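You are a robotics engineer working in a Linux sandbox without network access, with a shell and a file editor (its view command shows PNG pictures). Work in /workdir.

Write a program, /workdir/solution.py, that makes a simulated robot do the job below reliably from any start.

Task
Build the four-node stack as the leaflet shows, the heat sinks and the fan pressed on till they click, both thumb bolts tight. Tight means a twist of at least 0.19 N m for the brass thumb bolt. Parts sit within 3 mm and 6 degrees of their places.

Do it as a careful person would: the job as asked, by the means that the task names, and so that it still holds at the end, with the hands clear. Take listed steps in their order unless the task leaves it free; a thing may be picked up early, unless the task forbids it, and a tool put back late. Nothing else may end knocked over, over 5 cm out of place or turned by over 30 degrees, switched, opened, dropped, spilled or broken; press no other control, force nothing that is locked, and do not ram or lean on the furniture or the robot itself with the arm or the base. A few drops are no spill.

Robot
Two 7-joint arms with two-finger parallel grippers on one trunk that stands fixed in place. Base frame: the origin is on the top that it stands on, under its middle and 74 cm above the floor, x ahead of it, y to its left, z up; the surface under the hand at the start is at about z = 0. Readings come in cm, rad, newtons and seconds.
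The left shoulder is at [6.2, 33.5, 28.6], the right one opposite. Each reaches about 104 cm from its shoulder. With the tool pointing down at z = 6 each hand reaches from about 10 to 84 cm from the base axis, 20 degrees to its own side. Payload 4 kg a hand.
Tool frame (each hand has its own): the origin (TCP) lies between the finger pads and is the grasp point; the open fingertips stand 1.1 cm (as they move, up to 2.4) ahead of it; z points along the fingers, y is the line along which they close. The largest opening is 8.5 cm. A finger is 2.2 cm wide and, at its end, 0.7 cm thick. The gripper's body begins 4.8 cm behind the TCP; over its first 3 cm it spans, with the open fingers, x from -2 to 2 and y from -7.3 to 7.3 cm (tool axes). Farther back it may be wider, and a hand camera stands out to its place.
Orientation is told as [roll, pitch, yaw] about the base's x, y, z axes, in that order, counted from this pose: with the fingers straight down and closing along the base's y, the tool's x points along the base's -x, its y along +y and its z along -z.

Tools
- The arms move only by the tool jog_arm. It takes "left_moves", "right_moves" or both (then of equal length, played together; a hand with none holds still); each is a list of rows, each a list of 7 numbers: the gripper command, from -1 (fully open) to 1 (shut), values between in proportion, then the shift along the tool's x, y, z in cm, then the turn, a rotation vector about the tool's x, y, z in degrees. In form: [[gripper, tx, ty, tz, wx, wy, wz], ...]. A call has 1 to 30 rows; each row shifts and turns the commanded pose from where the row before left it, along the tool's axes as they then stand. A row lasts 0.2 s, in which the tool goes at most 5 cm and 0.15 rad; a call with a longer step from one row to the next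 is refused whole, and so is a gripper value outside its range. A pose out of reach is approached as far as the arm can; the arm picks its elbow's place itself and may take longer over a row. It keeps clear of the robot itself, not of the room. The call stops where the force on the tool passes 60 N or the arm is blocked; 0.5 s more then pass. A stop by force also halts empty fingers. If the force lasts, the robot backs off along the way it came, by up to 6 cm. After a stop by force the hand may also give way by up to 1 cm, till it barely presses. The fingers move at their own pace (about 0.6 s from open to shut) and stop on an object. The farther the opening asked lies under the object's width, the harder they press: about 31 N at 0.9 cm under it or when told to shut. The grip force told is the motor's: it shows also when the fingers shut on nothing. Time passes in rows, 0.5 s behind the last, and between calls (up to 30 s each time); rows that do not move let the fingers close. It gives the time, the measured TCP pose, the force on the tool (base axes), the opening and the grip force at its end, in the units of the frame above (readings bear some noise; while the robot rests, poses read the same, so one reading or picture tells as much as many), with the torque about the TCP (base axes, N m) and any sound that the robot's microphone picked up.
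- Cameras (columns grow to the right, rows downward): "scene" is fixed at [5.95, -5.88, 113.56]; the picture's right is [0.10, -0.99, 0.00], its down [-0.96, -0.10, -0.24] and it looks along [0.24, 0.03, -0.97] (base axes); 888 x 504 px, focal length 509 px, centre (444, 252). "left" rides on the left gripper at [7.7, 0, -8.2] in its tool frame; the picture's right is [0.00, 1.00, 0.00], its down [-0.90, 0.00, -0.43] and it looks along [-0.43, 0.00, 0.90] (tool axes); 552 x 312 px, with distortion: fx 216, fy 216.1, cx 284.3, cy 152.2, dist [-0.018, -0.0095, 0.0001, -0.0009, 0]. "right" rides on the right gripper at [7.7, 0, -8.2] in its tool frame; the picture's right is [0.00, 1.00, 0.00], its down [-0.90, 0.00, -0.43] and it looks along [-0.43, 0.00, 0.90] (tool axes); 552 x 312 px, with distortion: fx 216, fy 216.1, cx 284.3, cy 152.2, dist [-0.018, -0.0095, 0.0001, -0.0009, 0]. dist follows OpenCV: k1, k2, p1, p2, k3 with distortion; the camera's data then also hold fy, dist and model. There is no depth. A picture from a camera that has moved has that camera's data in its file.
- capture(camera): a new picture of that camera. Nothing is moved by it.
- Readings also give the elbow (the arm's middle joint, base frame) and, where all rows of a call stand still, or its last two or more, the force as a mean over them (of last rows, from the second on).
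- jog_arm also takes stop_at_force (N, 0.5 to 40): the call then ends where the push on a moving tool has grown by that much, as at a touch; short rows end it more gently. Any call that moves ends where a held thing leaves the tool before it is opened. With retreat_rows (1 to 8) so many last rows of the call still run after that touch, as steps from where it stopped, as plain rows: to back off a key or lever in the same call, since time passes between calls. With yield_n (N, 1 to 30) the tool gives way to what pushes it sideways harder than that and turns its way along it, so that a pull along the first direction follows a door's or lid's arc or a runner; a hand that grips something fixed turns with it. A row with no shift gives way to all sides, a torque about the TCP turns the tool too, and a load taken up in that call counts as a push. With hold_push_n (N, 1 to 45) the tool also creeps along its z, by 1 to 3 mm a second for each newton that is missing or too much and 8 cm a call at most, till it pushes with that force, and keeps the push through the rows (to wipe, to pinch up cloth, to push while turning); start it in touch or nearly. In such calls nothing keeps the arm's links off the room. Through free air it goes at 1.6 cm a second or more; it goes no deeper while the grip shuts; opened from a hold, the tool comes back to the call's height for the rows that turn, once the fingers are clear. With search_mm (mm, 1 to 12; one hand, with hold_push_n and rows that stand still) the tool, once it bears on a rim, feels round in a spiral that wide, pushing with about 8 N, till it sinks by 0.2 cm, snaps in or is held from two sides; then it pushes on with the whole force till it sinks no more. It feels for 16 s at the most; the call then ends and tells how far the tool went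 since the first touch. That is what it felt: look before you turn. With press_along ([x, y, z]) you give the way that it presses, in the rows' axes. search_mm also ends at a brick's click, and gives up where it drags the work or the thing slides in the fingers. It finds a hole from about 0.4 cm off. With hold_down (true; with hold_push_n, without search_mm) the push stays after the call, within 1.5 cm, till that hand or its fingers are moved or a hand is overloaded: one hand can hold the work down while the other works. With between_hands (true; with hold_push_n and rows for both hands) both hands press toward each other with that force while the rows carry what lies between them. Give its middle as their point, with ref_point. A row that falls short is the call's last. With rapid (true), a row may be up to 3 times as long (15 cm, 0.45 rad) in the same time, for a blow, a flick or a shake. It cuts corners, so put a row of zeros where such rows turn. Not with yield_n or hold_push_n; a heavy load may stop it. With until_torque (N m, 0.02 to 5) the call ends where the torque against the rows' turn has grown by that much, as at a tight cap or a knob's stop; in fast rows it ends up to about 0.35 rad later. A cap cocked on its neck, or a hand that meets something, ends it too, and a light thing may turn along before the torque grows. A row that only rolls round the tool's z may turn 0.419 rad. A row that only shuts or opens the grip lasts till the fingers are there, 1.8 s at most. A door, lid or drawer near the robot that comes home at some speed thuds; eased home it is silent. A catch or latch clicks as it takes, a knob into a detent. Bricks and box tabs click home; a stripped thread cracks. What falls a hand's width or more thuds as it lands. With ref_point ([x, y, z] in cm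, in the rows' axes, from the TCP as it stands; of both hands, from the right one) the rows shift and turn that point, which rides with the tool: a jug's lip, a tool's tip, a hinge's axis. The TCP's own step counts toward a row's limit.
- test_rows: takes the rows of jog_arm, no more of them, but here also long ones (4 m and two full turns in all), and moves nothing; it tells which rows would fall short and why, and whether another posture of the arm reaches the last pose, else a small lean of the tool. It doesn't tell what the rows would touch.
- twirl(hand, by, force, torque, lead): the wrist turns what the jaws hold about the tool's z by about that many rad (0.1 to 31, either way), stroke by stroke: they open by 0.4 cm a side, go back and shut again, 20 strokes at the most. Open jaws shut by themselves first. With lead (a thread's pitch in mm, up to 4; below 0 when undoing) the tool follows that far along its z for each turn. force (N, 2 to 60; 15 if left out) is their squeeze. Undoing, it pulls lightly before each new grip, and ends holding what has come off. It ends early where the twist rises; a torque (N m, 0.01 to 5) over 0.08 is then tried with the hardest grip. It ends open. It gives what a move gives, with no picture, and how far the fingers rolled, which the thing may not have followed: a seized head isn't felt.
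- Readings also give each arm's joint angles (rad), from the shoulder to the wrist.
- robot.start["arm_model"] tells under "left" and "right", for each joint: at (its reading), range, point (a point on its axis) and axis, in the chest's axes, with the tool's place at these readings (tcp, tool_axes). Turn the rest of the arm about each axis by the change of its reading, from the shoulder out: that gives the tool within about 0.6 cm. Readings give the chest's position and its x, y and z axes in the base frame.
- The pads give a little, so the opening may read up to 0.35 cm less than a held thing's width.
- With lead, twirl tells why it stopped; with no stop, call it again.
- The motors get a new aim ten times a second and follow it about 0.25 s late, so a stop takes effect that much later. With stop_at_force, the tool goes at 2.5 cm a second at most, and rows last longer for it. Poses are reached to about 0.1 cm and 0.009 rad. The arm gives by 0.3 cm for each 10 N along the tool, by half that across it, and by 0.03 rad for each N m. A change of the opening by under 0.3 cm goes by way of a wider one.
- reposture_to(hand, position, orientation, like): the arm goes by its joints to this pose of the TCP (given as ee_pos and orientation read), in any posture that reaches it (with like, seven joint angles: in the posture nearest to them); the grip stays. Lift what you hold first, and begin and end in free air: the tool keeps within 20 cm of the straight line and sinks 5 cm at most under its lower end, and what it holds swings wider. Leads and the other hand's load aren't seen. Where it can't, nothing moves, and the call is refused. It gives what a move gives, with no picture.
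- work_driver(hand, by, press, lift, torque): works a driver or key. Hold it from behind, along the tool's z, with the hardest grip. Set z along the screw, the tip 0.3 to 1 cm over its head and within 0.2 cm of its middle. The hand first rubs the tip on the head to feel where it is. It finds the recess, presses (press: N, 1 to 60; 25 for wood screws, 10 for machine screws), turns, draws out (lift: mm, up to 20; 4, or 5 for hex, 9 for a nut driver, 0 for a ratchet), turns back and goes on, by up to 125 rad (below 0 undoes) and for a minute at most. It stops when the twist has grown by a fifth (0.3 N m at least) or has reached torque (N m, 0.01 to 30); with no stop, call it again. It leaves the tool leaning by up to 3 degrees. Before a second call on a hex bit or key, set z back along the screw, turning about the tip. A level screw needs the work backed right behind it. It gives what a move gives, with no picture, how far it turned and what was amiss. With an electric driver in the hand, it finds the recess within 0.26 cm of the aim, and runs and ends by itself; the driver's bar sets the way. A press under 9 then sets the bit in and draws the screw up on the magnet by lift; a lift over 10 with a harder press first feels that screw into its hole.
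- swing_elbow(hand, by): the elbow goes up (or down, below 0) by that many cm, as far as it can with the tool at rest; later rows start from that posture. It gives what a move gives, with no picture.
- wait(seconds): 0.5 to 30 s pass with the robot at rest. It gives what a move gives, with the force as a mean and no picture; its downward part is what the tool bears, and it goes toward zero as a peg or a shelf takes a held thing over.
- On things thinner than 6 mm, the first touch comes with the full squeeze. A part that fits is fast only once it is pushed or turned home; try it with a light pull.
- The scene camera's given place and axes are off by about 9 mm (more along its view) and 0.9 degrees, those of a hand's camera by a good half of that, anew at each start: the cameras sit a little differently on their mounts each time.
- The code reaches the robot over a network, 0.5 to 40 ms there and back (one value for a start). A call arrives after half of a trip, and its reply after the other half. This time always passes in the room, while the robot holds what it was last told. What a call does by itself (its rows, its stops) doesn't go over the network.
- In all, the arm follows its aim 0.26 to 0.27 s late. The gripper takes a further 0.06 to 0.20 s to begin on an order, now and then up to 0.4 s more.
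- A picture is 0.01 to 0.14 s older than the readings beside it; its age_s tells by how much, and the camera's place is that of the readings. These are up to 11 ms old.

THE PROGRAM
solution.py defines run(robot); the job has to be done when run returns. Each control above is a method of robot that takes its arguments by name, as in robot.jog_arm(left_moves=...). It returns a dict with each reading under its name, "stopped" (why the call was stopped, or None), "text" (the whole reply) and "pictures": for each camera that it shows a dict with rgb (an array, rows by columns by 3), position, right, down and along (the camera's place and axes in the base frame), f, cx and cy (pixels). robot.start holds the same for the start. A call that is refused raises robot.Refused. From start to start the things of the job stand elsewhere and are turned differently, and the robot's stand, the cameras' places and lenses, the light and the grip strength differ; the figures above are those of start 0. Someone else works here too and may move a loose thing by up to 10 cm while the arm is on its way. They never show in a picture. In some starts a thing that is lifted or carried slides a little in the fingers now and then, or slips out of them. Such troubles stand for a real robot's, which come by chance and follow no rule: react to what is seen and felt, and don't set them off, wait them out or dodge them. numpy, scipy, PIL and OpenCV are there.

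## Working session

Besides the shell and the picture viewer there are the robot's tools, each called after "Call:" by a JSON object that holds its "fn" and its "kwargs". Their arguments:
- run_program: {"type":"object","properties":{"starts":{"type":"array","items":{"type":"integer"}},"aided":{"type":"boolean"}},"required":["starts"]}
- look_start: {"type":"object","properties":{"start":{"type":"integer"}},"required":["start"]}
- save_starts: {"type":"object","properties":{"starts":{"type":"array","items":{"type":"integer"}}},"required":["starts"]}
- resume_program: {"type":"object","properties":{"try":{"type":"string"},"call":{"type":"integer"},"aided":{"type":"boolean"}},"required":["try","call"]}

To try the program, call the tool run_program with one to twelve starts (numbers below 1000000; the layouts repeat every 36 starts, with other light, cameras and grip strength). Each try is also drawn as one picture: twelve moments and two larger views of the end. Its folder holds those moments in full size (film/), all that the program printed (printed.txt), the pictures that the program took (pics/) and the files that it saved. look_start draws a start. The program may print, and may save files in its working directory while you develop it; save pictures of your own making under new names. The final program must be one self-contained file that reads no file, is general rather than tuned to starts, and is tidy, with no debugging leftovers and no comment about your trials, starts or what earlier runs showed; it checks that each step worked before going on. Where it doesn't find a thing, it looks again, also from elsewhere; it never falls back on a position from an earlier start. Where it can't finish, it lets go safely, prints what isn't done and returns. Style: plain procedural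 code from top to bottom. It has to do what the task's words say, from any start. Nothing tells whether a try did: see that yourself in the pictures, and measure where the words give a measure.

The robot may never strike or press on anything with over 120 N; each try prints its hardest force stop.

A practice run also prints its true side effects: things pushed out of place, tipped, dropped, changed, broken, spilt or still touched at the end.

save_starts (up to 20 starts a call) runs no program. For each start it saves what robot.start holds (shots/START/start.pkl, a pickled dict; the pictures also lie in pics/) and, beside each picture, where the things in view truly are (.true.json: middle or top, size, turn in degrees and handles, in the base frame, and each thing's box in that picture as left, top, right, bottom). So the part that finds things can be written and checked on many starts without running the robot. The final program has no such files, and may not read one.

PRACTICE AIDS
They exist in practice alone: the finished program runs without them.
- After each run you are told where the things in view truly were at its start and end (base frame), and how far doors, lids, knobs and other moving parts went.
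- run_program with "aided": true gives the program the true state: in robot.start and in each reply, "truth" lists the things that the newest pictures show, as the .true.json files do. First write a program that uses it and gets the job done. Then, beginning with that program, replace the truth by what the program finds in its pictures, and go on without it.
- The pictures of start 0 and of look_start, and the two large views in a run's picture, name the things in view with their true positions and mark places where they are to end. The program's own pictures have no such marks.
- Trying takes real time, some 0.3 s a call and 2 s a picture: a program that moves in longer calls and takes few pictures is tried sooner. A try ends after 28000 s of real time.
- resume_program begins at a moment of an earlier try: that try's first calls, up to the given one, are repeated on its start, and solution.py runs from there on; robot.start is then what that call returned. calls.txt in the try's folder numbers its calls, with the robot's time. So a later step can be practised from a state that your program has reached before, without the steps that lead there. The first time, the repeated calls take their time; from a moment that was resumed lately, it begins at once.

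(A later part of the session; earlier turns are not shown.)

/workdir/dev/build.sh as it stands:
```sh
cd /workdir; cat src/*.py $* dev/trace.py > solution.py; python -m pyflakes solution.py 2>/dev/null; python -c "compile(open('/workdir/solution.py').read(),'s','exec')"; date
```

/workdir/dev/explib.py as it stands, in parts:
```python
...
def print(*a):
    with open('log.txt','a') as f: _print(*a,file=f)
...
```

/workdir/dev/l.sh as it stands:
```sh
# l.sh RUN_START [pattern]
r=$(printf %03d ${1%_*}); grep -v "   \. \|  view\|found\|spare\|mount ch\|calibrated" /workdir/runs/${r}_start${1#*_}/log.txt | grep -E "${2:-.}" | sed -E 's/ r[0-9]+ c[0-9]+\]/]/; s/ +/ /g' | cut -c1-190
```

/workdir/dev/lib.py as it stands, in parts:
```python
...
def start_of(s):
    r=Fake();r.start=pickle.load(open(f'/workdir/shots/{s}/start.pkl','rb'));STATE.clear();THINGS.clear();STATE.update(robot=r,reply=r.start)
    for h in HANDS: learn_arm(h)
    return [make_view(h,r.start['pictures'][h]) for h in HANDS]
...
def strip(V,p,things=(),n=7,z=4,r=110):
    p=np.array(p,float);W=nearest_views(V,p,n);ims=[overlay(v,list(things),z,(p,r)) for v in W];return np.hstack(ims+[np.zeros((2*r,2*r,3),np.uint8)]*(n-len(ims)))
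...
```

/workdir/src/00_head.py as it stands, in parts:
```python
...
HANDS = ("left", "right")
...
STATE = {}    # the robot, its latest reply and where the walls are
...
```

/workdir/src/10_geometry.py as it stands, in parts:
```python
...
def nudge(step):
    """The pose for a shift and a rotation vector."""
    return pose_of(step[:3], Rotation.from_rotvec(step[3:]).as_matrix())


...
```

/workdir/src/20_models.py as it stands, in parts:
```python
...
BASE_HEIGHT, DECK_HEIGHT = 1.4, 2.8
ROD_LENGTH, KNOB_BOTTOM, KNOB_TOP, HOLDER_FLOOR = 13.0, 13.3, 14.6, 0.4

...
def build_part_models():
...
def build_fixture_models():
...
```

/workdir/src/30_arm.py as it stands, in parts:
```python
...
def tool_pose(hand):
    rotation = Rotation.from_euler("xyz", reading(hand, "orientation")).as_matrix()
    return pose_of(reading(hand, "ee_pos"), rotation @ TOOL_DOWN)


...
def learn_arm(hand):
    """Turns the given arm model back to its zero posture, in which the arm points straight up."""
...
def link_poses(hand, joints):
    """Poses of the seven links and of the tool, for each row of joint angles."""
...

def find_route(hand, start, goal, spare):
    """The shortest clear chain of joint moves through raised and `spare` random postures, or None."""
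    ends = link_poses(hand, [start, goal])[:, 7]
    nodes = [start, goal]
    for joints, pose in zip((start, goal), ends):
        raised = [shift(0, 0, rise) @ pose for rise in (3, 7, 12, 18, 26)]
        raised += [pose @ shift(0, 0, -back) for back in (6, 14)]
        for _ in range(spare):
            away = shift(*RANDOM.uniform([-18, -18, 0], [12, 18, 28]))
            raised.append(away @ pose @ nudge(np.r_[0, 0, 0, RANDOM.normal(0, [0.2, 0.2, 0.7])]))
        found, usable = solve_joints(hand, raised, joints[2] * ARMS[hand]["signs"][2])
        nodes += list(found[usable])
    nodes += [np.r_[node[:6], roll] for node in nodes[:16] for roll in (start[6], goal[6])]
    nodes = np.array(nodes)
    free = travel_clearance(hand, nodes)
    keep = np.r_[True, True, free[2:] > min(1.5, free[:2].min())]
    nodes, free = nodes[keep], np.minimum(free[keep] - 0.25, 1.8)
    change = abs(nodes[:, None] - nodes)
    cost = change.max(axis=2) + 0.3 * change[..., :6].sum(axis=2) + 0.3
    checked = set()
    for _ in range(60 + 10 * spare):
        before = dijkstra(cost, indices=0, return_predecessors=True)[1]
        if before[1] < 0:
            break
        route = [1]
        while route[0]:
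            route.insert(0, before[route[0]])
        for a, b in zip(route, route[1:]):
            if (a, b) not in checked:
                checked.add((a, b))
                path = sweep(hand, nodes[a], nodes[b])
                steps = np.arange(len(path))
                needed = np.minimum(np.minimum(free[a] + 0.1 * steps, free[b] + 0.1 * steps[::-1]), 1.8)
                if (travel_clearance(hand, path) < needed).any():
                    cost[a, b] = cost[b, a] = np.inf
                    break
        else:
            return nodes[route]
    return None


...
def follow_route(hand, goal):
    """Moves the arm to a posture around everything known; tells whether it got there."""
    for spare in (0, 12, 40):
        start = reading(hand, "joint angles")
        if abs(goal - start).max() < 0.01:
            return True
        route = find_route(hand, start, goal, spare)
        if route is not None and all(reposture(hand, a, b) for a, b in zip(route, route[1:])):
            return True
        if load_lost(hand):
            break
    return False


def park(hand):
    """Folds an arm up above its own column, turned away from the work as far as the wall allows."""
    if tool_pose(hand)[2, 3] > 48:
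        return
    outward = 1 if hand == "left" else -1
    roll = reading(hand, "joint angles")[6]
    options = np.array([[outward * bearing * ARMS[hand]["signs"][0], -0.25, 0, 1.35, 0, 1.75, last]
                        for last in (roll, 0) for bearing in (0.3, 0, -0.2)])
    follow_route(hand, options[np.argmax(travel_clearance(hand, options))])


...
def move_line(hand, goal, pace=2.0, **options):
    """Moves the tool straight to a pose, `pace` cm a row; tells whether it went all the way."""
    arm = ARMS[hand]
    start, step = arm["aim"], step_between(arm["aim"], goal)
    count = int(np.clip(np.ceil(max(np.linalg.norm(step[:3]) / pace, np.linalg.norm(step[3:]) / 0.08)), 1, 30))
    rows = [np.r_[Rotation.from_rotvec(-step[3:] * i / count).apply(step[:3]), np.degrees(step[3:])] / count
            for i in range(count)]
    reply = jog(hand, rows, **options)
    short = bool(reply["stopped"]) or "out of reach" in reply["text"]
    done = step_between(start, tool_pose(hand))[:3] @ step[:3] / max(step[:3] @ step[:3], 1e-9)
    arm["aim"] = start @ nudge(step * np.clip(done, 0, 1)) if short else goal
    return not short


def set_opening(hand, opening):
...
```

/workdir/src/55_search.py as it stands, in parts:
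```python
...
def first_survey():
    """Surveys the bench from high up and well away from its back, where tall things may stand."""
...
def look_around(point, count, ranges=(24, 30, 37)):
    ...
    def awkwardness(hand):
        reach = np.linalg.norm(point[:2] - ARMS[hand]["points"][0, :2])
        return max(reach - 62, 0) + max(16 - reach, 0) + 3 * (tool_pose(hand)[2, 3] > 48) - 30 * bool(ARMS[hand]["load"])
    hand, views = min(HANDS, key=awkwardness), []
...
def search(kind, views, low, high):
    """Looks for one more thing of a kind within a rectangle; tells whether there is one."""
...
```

```bash
cd /workdir; cat dev/lib.py dev/plan.py dev/all.sh dev/surveys.txt dev/fake.py; ls; ls dev
```

```text
import glob,pickle,json,sys,time,os
for _f in sorted(glob.glob('/workdir/src/*.py')): exec(compile(open(_f).read(),_f,'exec'))
np.set_printoptions(precision=2,suppress=True,linewidth=220)
def LOG(*a): pass
class Fake: pass
def start_of(s):
    r=Fake();r.start=pickle.load(open(f'/workdir/shots/{s}/start.pkl','rb'));STATE.clear();THINGS.clear();STATE.update(robot=r,reply=r.start)
    for h in HANDS: learn_arm(h)
    return [make_view(h,r.start['pictures'][h]) for h in HANDS]
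def truth(s):
    T={}
    for c in ['scene','left','right']:
        for t in json.load(open(f'/workdir/shots/{s%36}/pics/000_{c}.true.json'))['things']: T[(t['name'],tuple(t['centre']))]=t
    return list(T.values())
def rundir(r):
    a,_,b=str(r).partition('_'); return sorted(glob.glob(f'/workdir/runs/{int(a):03d}_start'+(b or '*')))[0]
def loadv(r,i,state=True):
    d=pickle.load(open(f'{rundir(r)}/v{i:03d}.pkl','rb'))
    if state:
        ARMS.clear();ARMS.update(d['arms']);THINGS[:]=d['things'];STACK[:]=d.get('stack',[]);STATE.clear();STATE.update(d['state'])
    return d['view']
def nviews(r): return len(glob.glob(rundir(r)+'/v*.pkl'))
def save(n,im): cv2.imwrite('/workdir/viz/'+n,im[...,::-1] if im.ndim==3 else im)
def tile(ims,n):
    ims=list(ims)
    while len(ims)%n: ims.append(ims[0]*0)
    return np.vstack([np.hstack(ims[i:i+n]) for i in range(0,len(ims),n)])
def survey_of(r,n=18):
    f=f'/tmp/sv_{r}.pkl'
    if not os.path.exists(f):
        V=[loadv(r,i) for i in range(min(n,nviews(r)))]; THINGS.clear()
        for h in HANDS: ARMS[h]['mount']=np.eye(4); calibrate_by_features(h,V)
        find_walls(V); pickle.dump((V,ARMS,STATE),open(f,'wb'))
    V,a,s=pickle.load(open(f,'rb')); ARMS.clear();ARMS.update(a);STATE.clear();STATE.update(s);THINGS.clear(); return V
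def mosaic(V,z,x0,x1,y0,y1,res=.1,p=6):
    X,Y=np.meshgrid(np.arange(x1,x0,-res),np.arange(y1,y0,-res),indexing='ij');P=np.dstack([X,Y,X*0+z]);acc=0;W=1e-12
    for v in V:
        px=project(v,P);w=(sample(open_pixels(v),px,cv2.INTER_NEAREST)*(30/np.linalg.norm(P-camera_pose(v)[:3,3],axis=2))**p)[...,None]
        acc=acc+w*sample(v['rgb'],px);W=W+w
    return (acc/W).astype(np.uint8)
def yaw_of(p): return np.degrees(np.arctan2(p[1,0],p[0,0]))
def desc(p): return f"[{p[0,3]:.2f} {p[1,3]:.2f} {p[2,3]:.2f}] yaw {yaw_of(p):.1f} tilt {np.degrees(np.arccos(np.clip(p[2,2],-1,1))):.1f}"
def overlay(v,things,z=2,crop=None):
    im=cv2.resize(v['rgb'],None,fx=z,fy=z,interpolation=cv2.INTER_CUBIC); S=thing_solids(things,'solids')
    for t in things:
        if 'edges' not in MODELS[t['kind']]: continue
        e=MODELS[t['kind']]['edges'];p=apply(t['pose'],e[:,:3]);p+=e[:,6:]*unit(np.cross(e[:,3:6]@t['pose'][:3,:3].T,p-camera_pose(v)[:3,3]))
        for q in (project(v,p[in_sight(v,p,S)])+.5)*z-.5: cv2.circle(im,(int(q[0]*16),int(q[1]*16)),10 if z<3 else 16,(255,0,255) if 'red' not in t['kind'] and t['kind']!='mat' else (0,255,255),-1,cv2.LINE_AA,4)
    if crop is not None:
        c=project(v,np.array(crop[0],float))*z;r=crop[1]; im=cv2.warpAffine(im,np.float32([[1,0,int(r-c[0])],[0,1,int(r-c[1])]]),(2*r,2*r))
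    return im
DESC=desc
NAMES={'stack base':'base','node board':'board','silver drive':'drive','white roof':'roof','black heat sink':'heat sink'}
def check(s):
    out=[]
    for t in truth(s):
        k=NAMES.get(t['name'],t['name']); c=[u for u in THINGS if u['kind']==k]
        if k not in MODELS: continue
        if not c: out.append(f'MISSING {k}');continue
        u=min(c,key=lambda u:np.linalg.norm(middle(k,u['pose'])-t['centre']));d=np.linalg.norm(middle(k,u['pose'])-t['centre']);per=MODELS[k]['period']
        dy=abs((yaw_of(u['pose'])-t['yaw']+per/2)%per-per/2);dt=abs(np.degrees(np.arccos(min(u['pose'][2,2],1)))-t['tilt'])
        if d>.25 or dy>(6 if k=='heat sink' else 2.5) or dt>3: out.append(f"BAD {k} {t['centre']} yaw {t['yaw']} tilt {t['tilt']}: d {d:.2f} dyaw {dy:.1f} dtilt {dt:.1f} sc {u['score']:.2f}")
    return out
def world(r):
    V=survey_of(r);a,s,T=pickle.load(open(f'/workdir/dev/world_{r.split("_")[1]}.pkl','rb'));ARMS.update(a);THINGS[:]=T
    for v in V: v.pop('open',0)
    return V
def strip(V,p,things=(),n=7,z=4,r=110):
    p=np.array(p,float);W=nearest_views(V,p,n);ims=[overlay(v,list(things),z,(p,r)) for v in W];return np.hstack(ims+[np.zeros((2*r,2*r,3),np.uint8)]*(n-len(ims)))
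def by_calls(r,c):
    for i in range(nviews(r)):
        if pickle.load(open(f'{rundir(r)}/v{i:03d}.pkl','rb'))['calls']>=c: return loadv(r,i)
exec(open('/workdir/dev/lib.py').read())
build_part_models();build_fixture_models();t=time.time();build_grasps()
for r in sys.argv[1:]:
    world(r)
    for t in THINGS: t['seated']=False
    STACK[:]=[t for t in THINGS if t['kind']=='base'];STACK[0]['seated']=True;out=[];t0=time.time()
    for kind in [k for d in DECKS for k in (d,'board','drive','heat sink')]+['roof','fan','bolt','bolt']:
        sup,off=seat_of(kind);seat=sup['pose']@off;C=[t for t in THINGS if t['kind']==kind and not t['seated']]
        P=sum((plan_move(t,[seat]) for t in C),[]);tag=''
        if not P: P=sum((plan_detour(t,seat) for t in C),[]);tag='*'
        if not C: th={'kind':kind};THINGS.append(th);out.append(kind[:2]+'?')
        elif not P: th=C[0];out.append(f"\n   FAIL {kind} {desc(th['pose'])}\n")
        else:
            p=min(P,key=lambda p:p['cost']);th=p['thing'];lean=np.degrees(np.arccos(min(1,-p['grasp']['pose'][2,2])))
            if p['cost']>4.5: out.append(f"{tag}{kind[:2]}{p['hand'][0].upper()}{p['cost']:.0f}"+(f"/{lean:.0f}" if lean>1 else '')+(f"g{p['gap']:.1f}" if p['gap']>.81 else ''))
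        th['pose']=seat;th['seated']=True;STACK.append(th)
    print(r,round(time.time()-t0),*out)
# usage: all.sh script  -> runs it on all surveyed layouts, two at a time
export OMP_NUM_THREADS=1 OPENBLAS_NUM_THREADS=1
cat /workdir/dev/surveys.txt | xargs -n 1 -P 2 sh -c "python $* \$0 > /tmp/out_\$0.txt 2>&1"
for r in $(cat /workdir/dev/surveys.txt); do cat /tmp/out_$r.txt; done
9_0 10_1 9_2 10_3 10_4 10_5 10_6 10_7 10_8 10_9 10_10 10_11 10_12 10_13 9_19
# kinematic stand-in for the robot: no contacts, blank pictures
class FakeRobot:
    class Refused(Exception): pass
    def __init__(s,start):
        s.start=start; s.r={k:v for k,v in start.items() if k not in('pictures','arm_model')}; s.log=[]; s.r['stopped']=None; s.r['text']=''
    def put(s,hand,q):
        p=link_poses(hand,q)[0,7]
        s.r=dict(s.r); s.r[hand+'_joint angles']=list(q); s.r[hand+'_ee_pos']=list(p[:3,3]); s.r[hand+'_orientation']=list(Rotation.from_matrix(p[:3,:3]@TOOL_DOWN).as_euler('xyz'))
        return s.r
    def reposture_to(s,hand,position,orientation,like):
        dq=abs(np.array(like)-s.r[hand+'_joint angles']).max(); s.r['time_s']+=dq/.35+.5
        s.log.append((hand,np.round(position),np.degrees(orientation).round(),round(dq,2)))
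        return s.put(hand,np.array(like))
    def wait(s,seconds): s.r['time_s']+=seconds; return s.r
    def capture(s,camera):
        p=dict(s.start['pictures'][camera]); c=tool_pose(camera)@inverse(nudge(ARMS[camera]['offsets'][0]))
        p['position']=c[:3,3]; p['right'],p['down'],p['along']=c[:3,:3].T
        s.log.append(('pic',camera,c[:3,3].round(),c[:3,2].round(2)))
        return dict(s.r,pictures={camera:p})
dev
pics
runs
shots
solution.py
src
start0
viz
all.sh
ba.py
build.sh
c.sh
e1.py
e2.py
e3.py
e4.py
e5.py
e6.py
e7.py
e8.py
explib.py
fake.py
fitdims.py
geo.py
kin.py
l.sh
lib.py
meas.py
plan.py
redo.py
resume.py
stock.py
summ.py
summ2.py
surveys.txt
trace.py
world_0.pkl
world_1.pkl
world_10.pkl
world_11.pkl
world_12.pkl
world_13.pkl
world_19.pkl
world_2.pkl
world_3.pkl
world_4.pkl
world_5.pkl
world_6.pkl
world_7.pkl
world_8.pkl
world_9.pkl
```

```bash
cd /workdir && cat dev/e8.py; cat dev/stock.py; ls runs; ls start0/pics; ls runs/015_start0 | head -30
```

```text
def run(robot):
    view=restore(robot,'015_start0',503); hand='right'; thing=ARMS[hand]['load']; kind='bolt'
    pose, score = fit(kind, thing["pose"], [view], np.zeros((0, 16)), np.array([0.06, 0.04, 0.015, 0.005, 0.01, 0.01]), view["tool"] @ shift(0, 0, 1.8), (6, 1))
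    thing['in hand']=inverse(view['tool'])@pose
    support, offset = seat_of(kind)
    check_support(support, view)
    goal = support["pose"] @ offset
    tool = goal @ inverse(thing["in hand"])
    move_line(hand,lifted(tool,14))
    for h in (11,5,-1.5):
        ok=move_line(hand,lifted(tool,h),0.4,stop_at_force=2.5); LOG('down',(tool_pose(hand)-tool)[:3,3])
        if not ok: break
    let_go(hand)
    v=take_view(hand)
    pose,score=fit(kind,thing['pose'],[v],screens_for(thing),np.array([.15,.15,.1,1e-5,1e-5,1e-5]),rounds=(10,1)); LOG('bolt',DESC(pose),score)
    knob=apply(pose,[0,0,14.0])
    lean=0;dip=1.1*np.sin(np.radians(lean))
    grasp=shift(-dip,0,-.6+abs(dip))@turn(1,lean)@pose_of([0,0,finger_reach(2.4)],TOOL_DOWN)
    at=lambda yaw:shift(*knob)@turn(2,yaw)@grasp
    def arc(a,b,deg,**k):
        P=[ARMS[hand]['aim']]+[at(y) for y in np.linspace(a,b,int(np.ceil(abs(a-b)/deg))+1)[1:]]
        rows=[step_between(x,y)*[1,1,1,57.29578,57.29578,57.29578] for x,y in zip(P,P[1:])]
        r=jog(hand,rows,**k); ARMS[hand]['aim']=tool_pose(hand) if r['stopped'] else P[-1]; return r
    def twist():
        T=[]
        for _ in range(2):
            r=call('wait',seconds=.5); F=reading(hand,'mean force') if f'{hand}_mean force' in r else reading(hand,'ft_force')
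            T.append((reading(hand,'ft_torque')+np.cross((tool_pose(hand)[:3,3]-knob)/100,F))[2])
        LOG('twist',np.array(T),'F',F,'grip',reading(hand,'finger_force'),[k for k in r if k.startswith('right')] if not STATE.get('k') else ''); STATE['k']=1
        return F
    set_opening(hand,3.6)
    move_line(hand,lifted(at(-90),3));move_line(hand,at(-90),.5,stop_at_force=5)
    for n in range(14):
        set_opening(hand,2.0)
        F=twist()
        knob[2]-=.1*170/360
        r=arc(-90,-260,8,until_torque=.1); F=twist()
        set_opening(hand,3.4)
        y=np.degrees(reading(hand,'orientation')[2]); y=(y+300)%360-300
        if abs(y+90)>1: arc(y,-90,8)
        if r['stopped']: break
    set_opening(hand,0)
    for t in (.2,.25,.3):
        arc(-90,-130,1.4,until_torque=t); twist()
        set_opening(hand,3.4); move_line(hand,at(-90)); set_opening(hand,0)
    set_opening(hand,3.4); move_line(hand,shift(*knob)@turn(2,-120)@pose_of([0,0,finger_reach(2.4)-.6],TOOL_DOWN))
    for t in (.25,.35,.45,.6,.9):
        r=call('twirl',hand=hand,by=3,lead=1.0,torque=t); LOG(t,r['stopped'],[ (k,r[k]) for k in r if not k.startswith(('left','right','chest','text','truth'))])
exec(open('/workdir/dev/lib.py').read())
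build_part_models();build_fixture_models()
for r in sys.argv[1:]:
    V=survey_of(r);L=[]
    LOG=lambda *a:L.append(a)
    t=time.time();take_stock(V);print(r,round(time.time()-t),STATE['side wall'],STATE['back wall'],*[(t['pose'][:2,3]-[STATE['back wall'],STATE['side wall']]).round().astype(int) for t in THINGS if t['kind'] in('leaflet','fan')],end='')
    o={}
    for l in L:
        if l[0]=='found': o.setdefault(l[1][:3],[]).append(f'{l[2]*100:.0f}')
        if l[0]=='  spare' and '(' not in o[l[1][:3]][-1]: o[l[1][:3]].append(f'({l[2]*100:.0f})')
    print('  ',' '.join(k+':'+','.join(v) for k,v in o.items()));[print('  ',c) for c in check(int(r.split('_')[1]))]
    pickle.dump((ARMS,STATE,THINGS),open(f'/workdir/dev/world_{r.split("_")[1]}.pkl','wb'))
002_start1
004_start0
005_start0
006_start0
007_start0
008_start0
008_start10
008_start19
008_start2
009_start0
009_start19
009_start2
010_start1
010_start10
010_start11
010_start12
010_start13
010_start3
010_start4
010_start5
010_start6
010_start7
010_start8
010_start9
011_start0
011_start11
012_start0
013_start0
014_start0
015_start0
015_start11
015_start3
015_start5
015_start7
015_start9
016_start0
017_start0
018_start0
000_left.json
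000_left.png
000_right.json
000_right.png
000_scene.json
000_scene.png
calls.txt
film
film.png
log.txt
pics
printed.txt
solution.py
v000.pkl
v001.pkl
v002.pkl
v003.pkl
v004.pkl
v005.pkl
v006.pkl
v007.pkl
v008.pkl
v009.pkl
v010.pkl
v011.pkl
v012.pkl
v013.pkl
v014.pkl
v015.pkl
v016.pkl
v017.pkl
v018.pkl
v019.pkl
v020.pkl
v021.pkl
v022.pkl
```

View /workdir/start0/pics/000_scene.png

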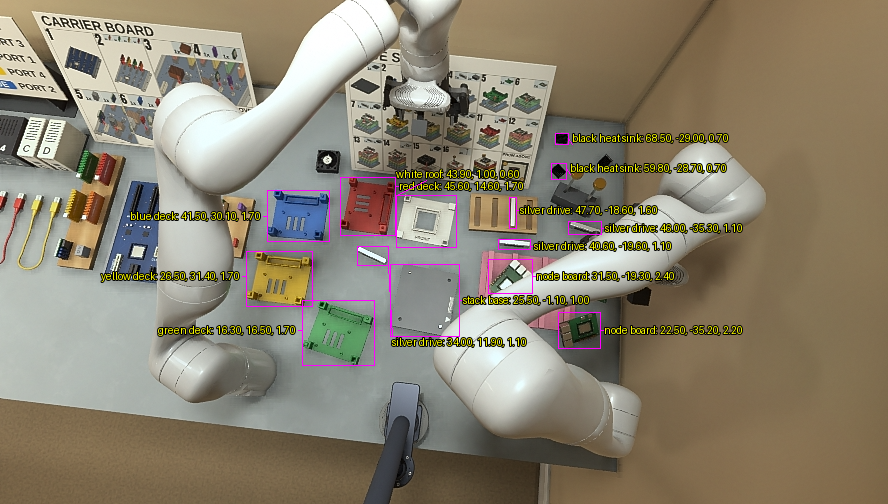

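```bash
cd /workdir && grep -h "measured one" runs/*/log.txt | sed -E 's/.*o [0-9.]+ //' | cut -c1-420 | sort | uniq -c | sort -rn | head -4; grep "twist" runs/018_start0/log.txt runs/017_start0/log.txt | tail -12 | cut -c1-170; ls dev/e*.py; cat dev/e4.py | head -20
```

```text
      1 stopped in row 10 (right hand): it sank and bears again, or is held from two sides; the commanded pose is now the measured one
      1  {'until_torque': 0.3} stopped in row 22 (right hand): the torque grew by the amount asked; the commanded pose is now the measured one
      1  {'until_torque': 0.2} stopped in row 11 (right hand): the torque grew by the amount asked; the commanded pose is now the measured one
      1  {'until_torque': 0.25} stopped in row 17 (right hand): the torque grew by the amount asked; the commanded pose is now the measured one
runs/017_start0/log.txt:[79 1054s r284 c1] twist [-0.02 -0.03 -0.04] F [1.15 0.26 0.02] grip 13.5 
runs/017_start0/log.txt:[85 1064s r301 c1] twist [ 0.04 -0.03 -0.  ] F [2.54 0.71 0.64] grip 11.9 
runs/017_start0/log.txt:[89 1072s r332 c1] twist [-0.03  0.   -0.07] F [ 3.49  2.71 -0.01] grip 11.3 
runs/017_start0/log.txt:[95 1084s r352 c1] twist [-0.02  0.01  0.04] F [ 2.82 -0.24  0.03] grip 13.2 
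runs/017_start0/log.txt:[99 1092s r384 c1] twist [0.04 0.09 0.02] F [ 1.19 -3.98  2.29] grip 12.8 
runs/017_start0/log.txt:[105 1103s r403 c1] twist [-0.01 -0.02  0.02] F [ 2.68 -0.09  0.27] grip 12.4 
runs/017_start0/log.txt:[109 1111s r427 c1] twist [-0.02  0.04  0.01] F [ 0.69 -0.18  0.29] grip 10.8 
runs/017_start0/log.txt:[115 1121s r438 c1] twist [ 0.05  0.02 -0.  ] F [ 2.36 -0.62  0.62] grip 12.7 
runs/017_start0/log.txt:[119 1127s r451 c1] twist [-0.07  0.05  0.05] F [ 0.59  0.09 -0.03] grip 12.1 
runs/017_start0/log.txt:[126 1142s r466 c1] twist [0.02 0.04 0.01] F [-0.12 -0.16 -0.13] grip 24.6 
runs/017_start0/log.txt:[133 1156s r478 c1] twist [ 0.   -0.   -0.03] F [-0.14  0.44  0.12] grip 24.9 
runs/017_start0/log.txt:[140 1170s r487 c2] twist [ 0.01 -0.02  0.01] F [-0.06  0.04  0.46] grip 25.0 
dev/e1.py
dev/e2.py
dev/e3.py
dev/e4.py
dev/e5.py
dev/e6.py
dev/e7.py
dev/e8.py
dev/explib.py
def P(x,y,z,a): return pose_of([x,y,z],turns(2,np.radians(a)))
def G(x,y,z,a): return pose_of([x,y,z],ori(0,0,a))
def up(T,d): return T[:3,3]+[0,0,d]
def pick(h,T,w,hi=10):
    repo(h,up(T,hi),T[:3,:3]);grip(h,w);cmove(h,up(T,1));cmove(h,up(T,0),step=.5);grip(h,0);cmove(h,up(T,hi),step=2);snap(h)
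def trial(h,T,offs,f=8,hi=1.0):
    repo(h,up(T,8),T[:3,:3]);snap(h)
    for o in offs:
        p=T[:3,3]+[o[0],o[1],0]
        cmove(h,p+[0,0,hi],step=2);cmove(h,p+[0,0,hi]);a,_=pose(h)
        jog(h,[[1,0,0,.2,0,0,0]]*int(hi/.2+4),stop_at_force=f);b,_=pose(h)
        print('TRIAL',o,(a-T[:3,3]).round(2),(b-T[:3,3]).round(2),brief(h))
        if o is not offs[-1]:
            jog(h,[[1,0,0,-.7,0,0,0]]*2);repo(h,p+[0,0,hi+.6],T[:3,:3])
    snap(h)
def release(h,w):
    grip(h,w);jog(h,[[S['grip'][h],0,0,-2,0,0,0]]*4);grip(h,8.5);snap(h)
def run(robot):
    init(robot)
    for h in ('left','right'): learn_arm(robot.start,h)
```

```bash
cd /workdir && tail -42 runs/018_start0/log.txt | sed -E "s/ r[0-9]+ c[0-9]+\]/]/; s/ +/ /g" | grep -E "twist|until|twirl" | cut -c1-260; grep -h "left the\|leaves\|slip" runs/015_start3/log.txt | head -2 | cut -c1-500; sh dev/l.sh 15_3 | tail -12; sh dev/l.sh 15_7 | tail -8
```

```text
[86 1080s] twist [ 0.02 -0.02] F [-2.6 0.1 0.36] grip 12.1 
[87 1080s] . jog_a r [20.53 3.79 16.47] [ 0.2 0.2 99.1] F [-1. -2.7 1. ] o 2.43 {'until_torque': 0.1}
[89 1088s] twist [0.04 0.05] F [-1.13 -2.89 0.91] grip 10.6 
[94 1097s] twist [ 0.05 -0.01] F [-2.75 0.27 0.51] grip 13.5 
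[95 1097s] . jog_a r [20.55 3.9 16.46] [ -0.1 -0.1 -106. ] F [-2.3 0.3 -0.2] o 2.5 {'until_torque': 0.1} stopped in row 3 (right hand): the torque grew by the amount asked; the commanded pose is now the measured one
[97 1100s] twist [-0.07 0.02] F [-1.21 -0.99 0.05] grip 13.5 
[101 1104s] . jog_a r [20.54 3.92 16.47] [ -0.2 -0.1 -103.5] F [-1.6 -0.1 0.9] o 2.42 {'until_torque': 0.2} stopped in row 11 (right hand): the torque grew by the amount asked; the commanded pose is now the measured one
[103 1110s] twist [0.02 0.05] F [-0.34 -0.02 0.12] grip 30.1 
[107 1114s] . jog_a r [20.53 3.87 16.47] [ -0.1 0. -111.2] F [-1.3 -0.1 0.3] o 2.41 {'until_torque': 0.25} stopped in row 17 (right hand): the torque grew by the amount asked; the commanded pose is now the measured one
[109 1122s] twist [0.04 0.01] F [-0.24 0.04 -0.04] grip 31.0 
[113 1126s] . jog_a r [20.61 3.99 16.47] [ -0.3 -0.1 -117.7] F [-1.1 -0.4 0.8] o 2.42 {'until_torque': 0.3} stopped in row 22 (right hand): the torque grew by the amount asked; the commanded pose is now the measured one
[115 1135s] twist [0.09 0.1 ] F [-0.03 -0.06 0.3 ] grip 30.5 
[121 1142s] . twirl r [20.54 3.93 16.43] [ 0. 0. -120.1] F [ 0.5 0.2 -0.1] o 3.75 {'by': 3, 'lead': 1.0, 'torque': 0.25} fingers rolled: 0.017 strokes: 2 stopped: the twist at the wrist rose to the torque asked for
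[121 1153s] 0.25 the twist at the wrist rose to the torque asked for [('stopped', 'the twist at the wrist rose to the torque asked for'), ('time_s', 1153.3), ('fingers rolled', 0.017), ('strokes', 2), ('pictures', {})]
[122 1153s] . twirl r [20.48 3.7 16.4 ] [-0.1 -0.1 64.2] F [0.2 0.4 0.8] o 3.69 {'by': 3, 'lead': 1.0, 'torque': 0.35} fingers rolled: 3.002 strokes: 3
[123 1174s] . twirl r [20.46 3.81 16.47] [-0.1 -0.2 73.1] F [ 0.1 -1. 0.4] o 3.77 {'by': 3, 'lead': 1.0, 'torque': 0.45} fingers rolled: 3.002 strokes: 4
[124 1210s] . twirl r [20.44 3.77 16.48] [-0.1 -0.1 81.1] F [ 0.3 -0.1 -0.7] o 3.77 {'by': 3, 'lead': 1.0, 'torque': 0.6} fingers rolled: 3.002 strokes: 3
[125 1236s] . twirl r [20.42 3.8 16.48] [ 0. -0.3 89.3] F [ 0.6 -0.5 0.3] o 3.65 {'by': 3, 'lead': 1.0, 'torque': 0.9} fingers rolled: 3.002 strokes: 3
[101 191s r175 c35]   . repos r [ 42.56 -15.51  11.47] [   0.    -0.1 -147.8] F [-0.5  2.6 -0.4] o 0.0  dq=0.72  stopped (right hand): the held thing left the tool; the commanded pose is now the measured one
[79 154s] last look board 0.23 [ 0.26 -0.07 -0. -0. -0. 0.18]
[85 164s] TRUE load board off(tool mm) [-0.81 -0.91 -0.2 ] tilt 0 0
[85 164s] in hand 0.23 [ 0.14 0.25 0.01 0.08 -0.17 0.39] 0.24 [-0.03 0.26 0.34 0.31 -1.11 0.47]
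[85 164s] support blue deck 0.3 [ 0.63 -0.47 -0. -0. 0. 0.1 ]
[87 169s] down [-0.29 -0.11 0.39]
[92 174s] after board True 0.19 [-0.19 -1.12 0.5 -0.13 0.23 0.16]
[92 174s] PLAN drive right True 0.9 [45.83 -23.25 0.50] yaw -179.3 tilt 0.0 grasp [0.00 0.00 3.53] yaw 180.0 tilt 180.0 1.1 0.8
[96 184s] last look drive 0.17 [-0.18 0.51 -0. -0. 0. 0.25]
[105 197s] TRUE differs drive [45.8, -22.6, 2.4] 4.0 0 by [-6.14 -3.34 1.3 ]
[105 197s] after drive False 0.03 [135.77 96.62 62.9 -0. -0. -63.96]
[105 197s] STOP not seated
[105 197s] END
[181 341s] down [ 0.02 -0.64 0.33]
[186 346s] after board True 0.26 [ 1.11 -0.84 0.25 0.02 -0.14 0.1 ]
[186 346s] PLAN drive right True 1.1 [47.26 -9.63 0.50] yaw 176.9 tilt 0.0 grasp [0.00 0.00 3.53] yaw 180.0 tilt 180.0 1.1 0.8
[192 362s] last look drive 0.33 [-0.09 0.29 -0. -0. 0. -0.11]
[200 375s] TRUE differs drive [46.8, -9.2, 2.4] 2.0 0 by [ 1.94 -1.68 -5.15]
[200 375s] after drive False 0.02 [ 219.38 -34.85 19.5 0.15 0.04 -151.51]
[200 375s] STOP not seated
[200 375s] END
```

```bash
cd /workdir && python - <<'E'
import re
def sub(f,a,b):
    s=open(f).read(); assert s.count(a)==1,(f,a,s.count(a)); open(f,'w').write(s.replace(a,b))
f='src/30_arm.py'
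sub(f,'''def find_route(hand, start, goal, spare):
    """The shortest clear chain of joint moves through raised and `spare` random postures, or None."""''','''def find_route(hand, start, goal, spare, margin):
    """The shortest chain of joint moves, through raised and `spare` random postures, that keeps a margin; or None."""''')
sub(f,"np.minimum(free[keep] - 0.25, 1.8)","np.minimum(free[keep] - 0.25, margin)")
sub(f,"free[b] + 0.1 * steps[::-1]), 1.8)","free[b] + 0.1 * steps[::-1]), margin)")
sub(f,"    for spare in (0, 12, 40):","    for spare, margin in ((0, 1.8), (12, 1.8), (12, 0.9), (40, 0.3)):")
sub(f,"find_route(hand, start, goal, spare)\n","find_route(hand, start, goal, spare, margin)\n")
sub(f,'''def park(hand):
    """Folds an arm up above its own column, turned away from the work as far as the wall allows."""
    if tool_pose(hand)[2, 3] > 48:''','''def parked(hand):
    return tool_pose(hand)[2, 3] > 55


def park(hand):
    """Folds an arm up above its own column, turned away from the work as far as the wall allows."""
    if parked(hand):''')
sub(f,"-0.25, 0, 1.35, 0, 1.75, last","-0.25, 0, 1.05, 0, 1.9, last")
sub(f,'''    count = int(np.clip(np.ceil(max(np.linalg.norm(step[:3]) / pace, np.linalg.norm(step[3:]) / 0.08)), 1, 30))''','''    count = int(np.clip(np.ceil(max(np.linalg.norm(step[:3]), 25 * np.linalg.norm(step[3:])) / pace), 1, 30))''')
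sub(f,'''    arm["aim"] = start @ nudge(step * np.clip(done, 0, 1)) if short else goal
''','''    arm["aim"] = start @ nudge(step * np.clip(done, 0, 1)) if short else goal
    if "now the measured one" in reply["text"]:
        arm["aim"] = tool_pose(hand)
''')
sub('src/55_search.py',"3 * (tool_pose(hand)[2, 3] > 48)","3 * parked(hand)")
sub('src/20_models.py',"13.0, 13.3, 14.6, 0.4","12.8, 13.25, 14.5, 0.5")
E
cat > dev/sub.py <<'E'
def sub(f,a,b):
    f='/workdir/src/'+[x for x in __import__('os').listdir('/workdir/src') if f in x][0]
    s=open(f).read(); assert s.count(a)==1,(f,a,s.count(a)); open(f,'w').write(s.replace(a,b))
def put(f,name,text):
    """replace top-level function `name` by text"""
    import re
    f='/workdir/src/'+[x for x in __import__('os').listdir('/workdir/src') if f in x][0]
    s=open(f).read(); m=re.search(r'^def '+name+r'\(.*?(?=\n\n\n|\Z)',s,re.S|re.M); assert m,name
    new=s[:m.start()]+text.strip('\n')+s[m.end():] if text.strip() else s[:m.start()].rstrip('\n')+s[m.end():]
    open(f,'w').write(new.rstrip('\n')+'\n')
E
cat > dev/e9.py <<'E'

def run(robot):
    STATE.update(robot=robot, reply=robot.start)
    for hand in HANDS:
        learn_arm(hand)
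    build_part_models(); build_fixture_models()
    globals()['take_stock']=lambda v:0
    first_survey()
E
grep -h "TOUCH\|as much as" runs/011_start0/log.txt | head -2 | cut -c1-600; grep -h "as much as" runs/00*/printed.txt runs/*/calls.txt| head -1 | cut -c1-700
python - <<'E'
exec(open('/workdir/dev/lib.py').read())
start_of(0)
for h in HANDS: print(link_poses(h,[0.3,-.25,0,1.05,0,1.9,0])[0,7,:3])
E
sh dev/build.sh dev/e9.py
```

```text
[71 131s r95 c28]   . jog_a l [25.88  2.8   4.76] [  0.2   0.1 175.4] F [-0.6  0.3  0.5] o 1.78  {'stop_at_force': 4} TOUCH
[77 137s r99 c28]   . jog_a l [25.86  2.85  4.36] [ -0.2   0.1 175.7] F [-0.3 -0.8  1.5] o 1.78  {'stop_at_force': 4} TOUCH
[[ 0.86 -0.3   0.41 30.19]
 [-0.27 -0.96 -0.13 25.37]
 [ 0.43  0.   -0.9  63.27]]
[[  0.86   0.3    0.41  30.2 ]
 [  0.27  -0.96   0.13 -25.36]
 [  0.43   0.    -0.9   63.27]]
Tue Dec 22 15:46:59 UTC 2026
```

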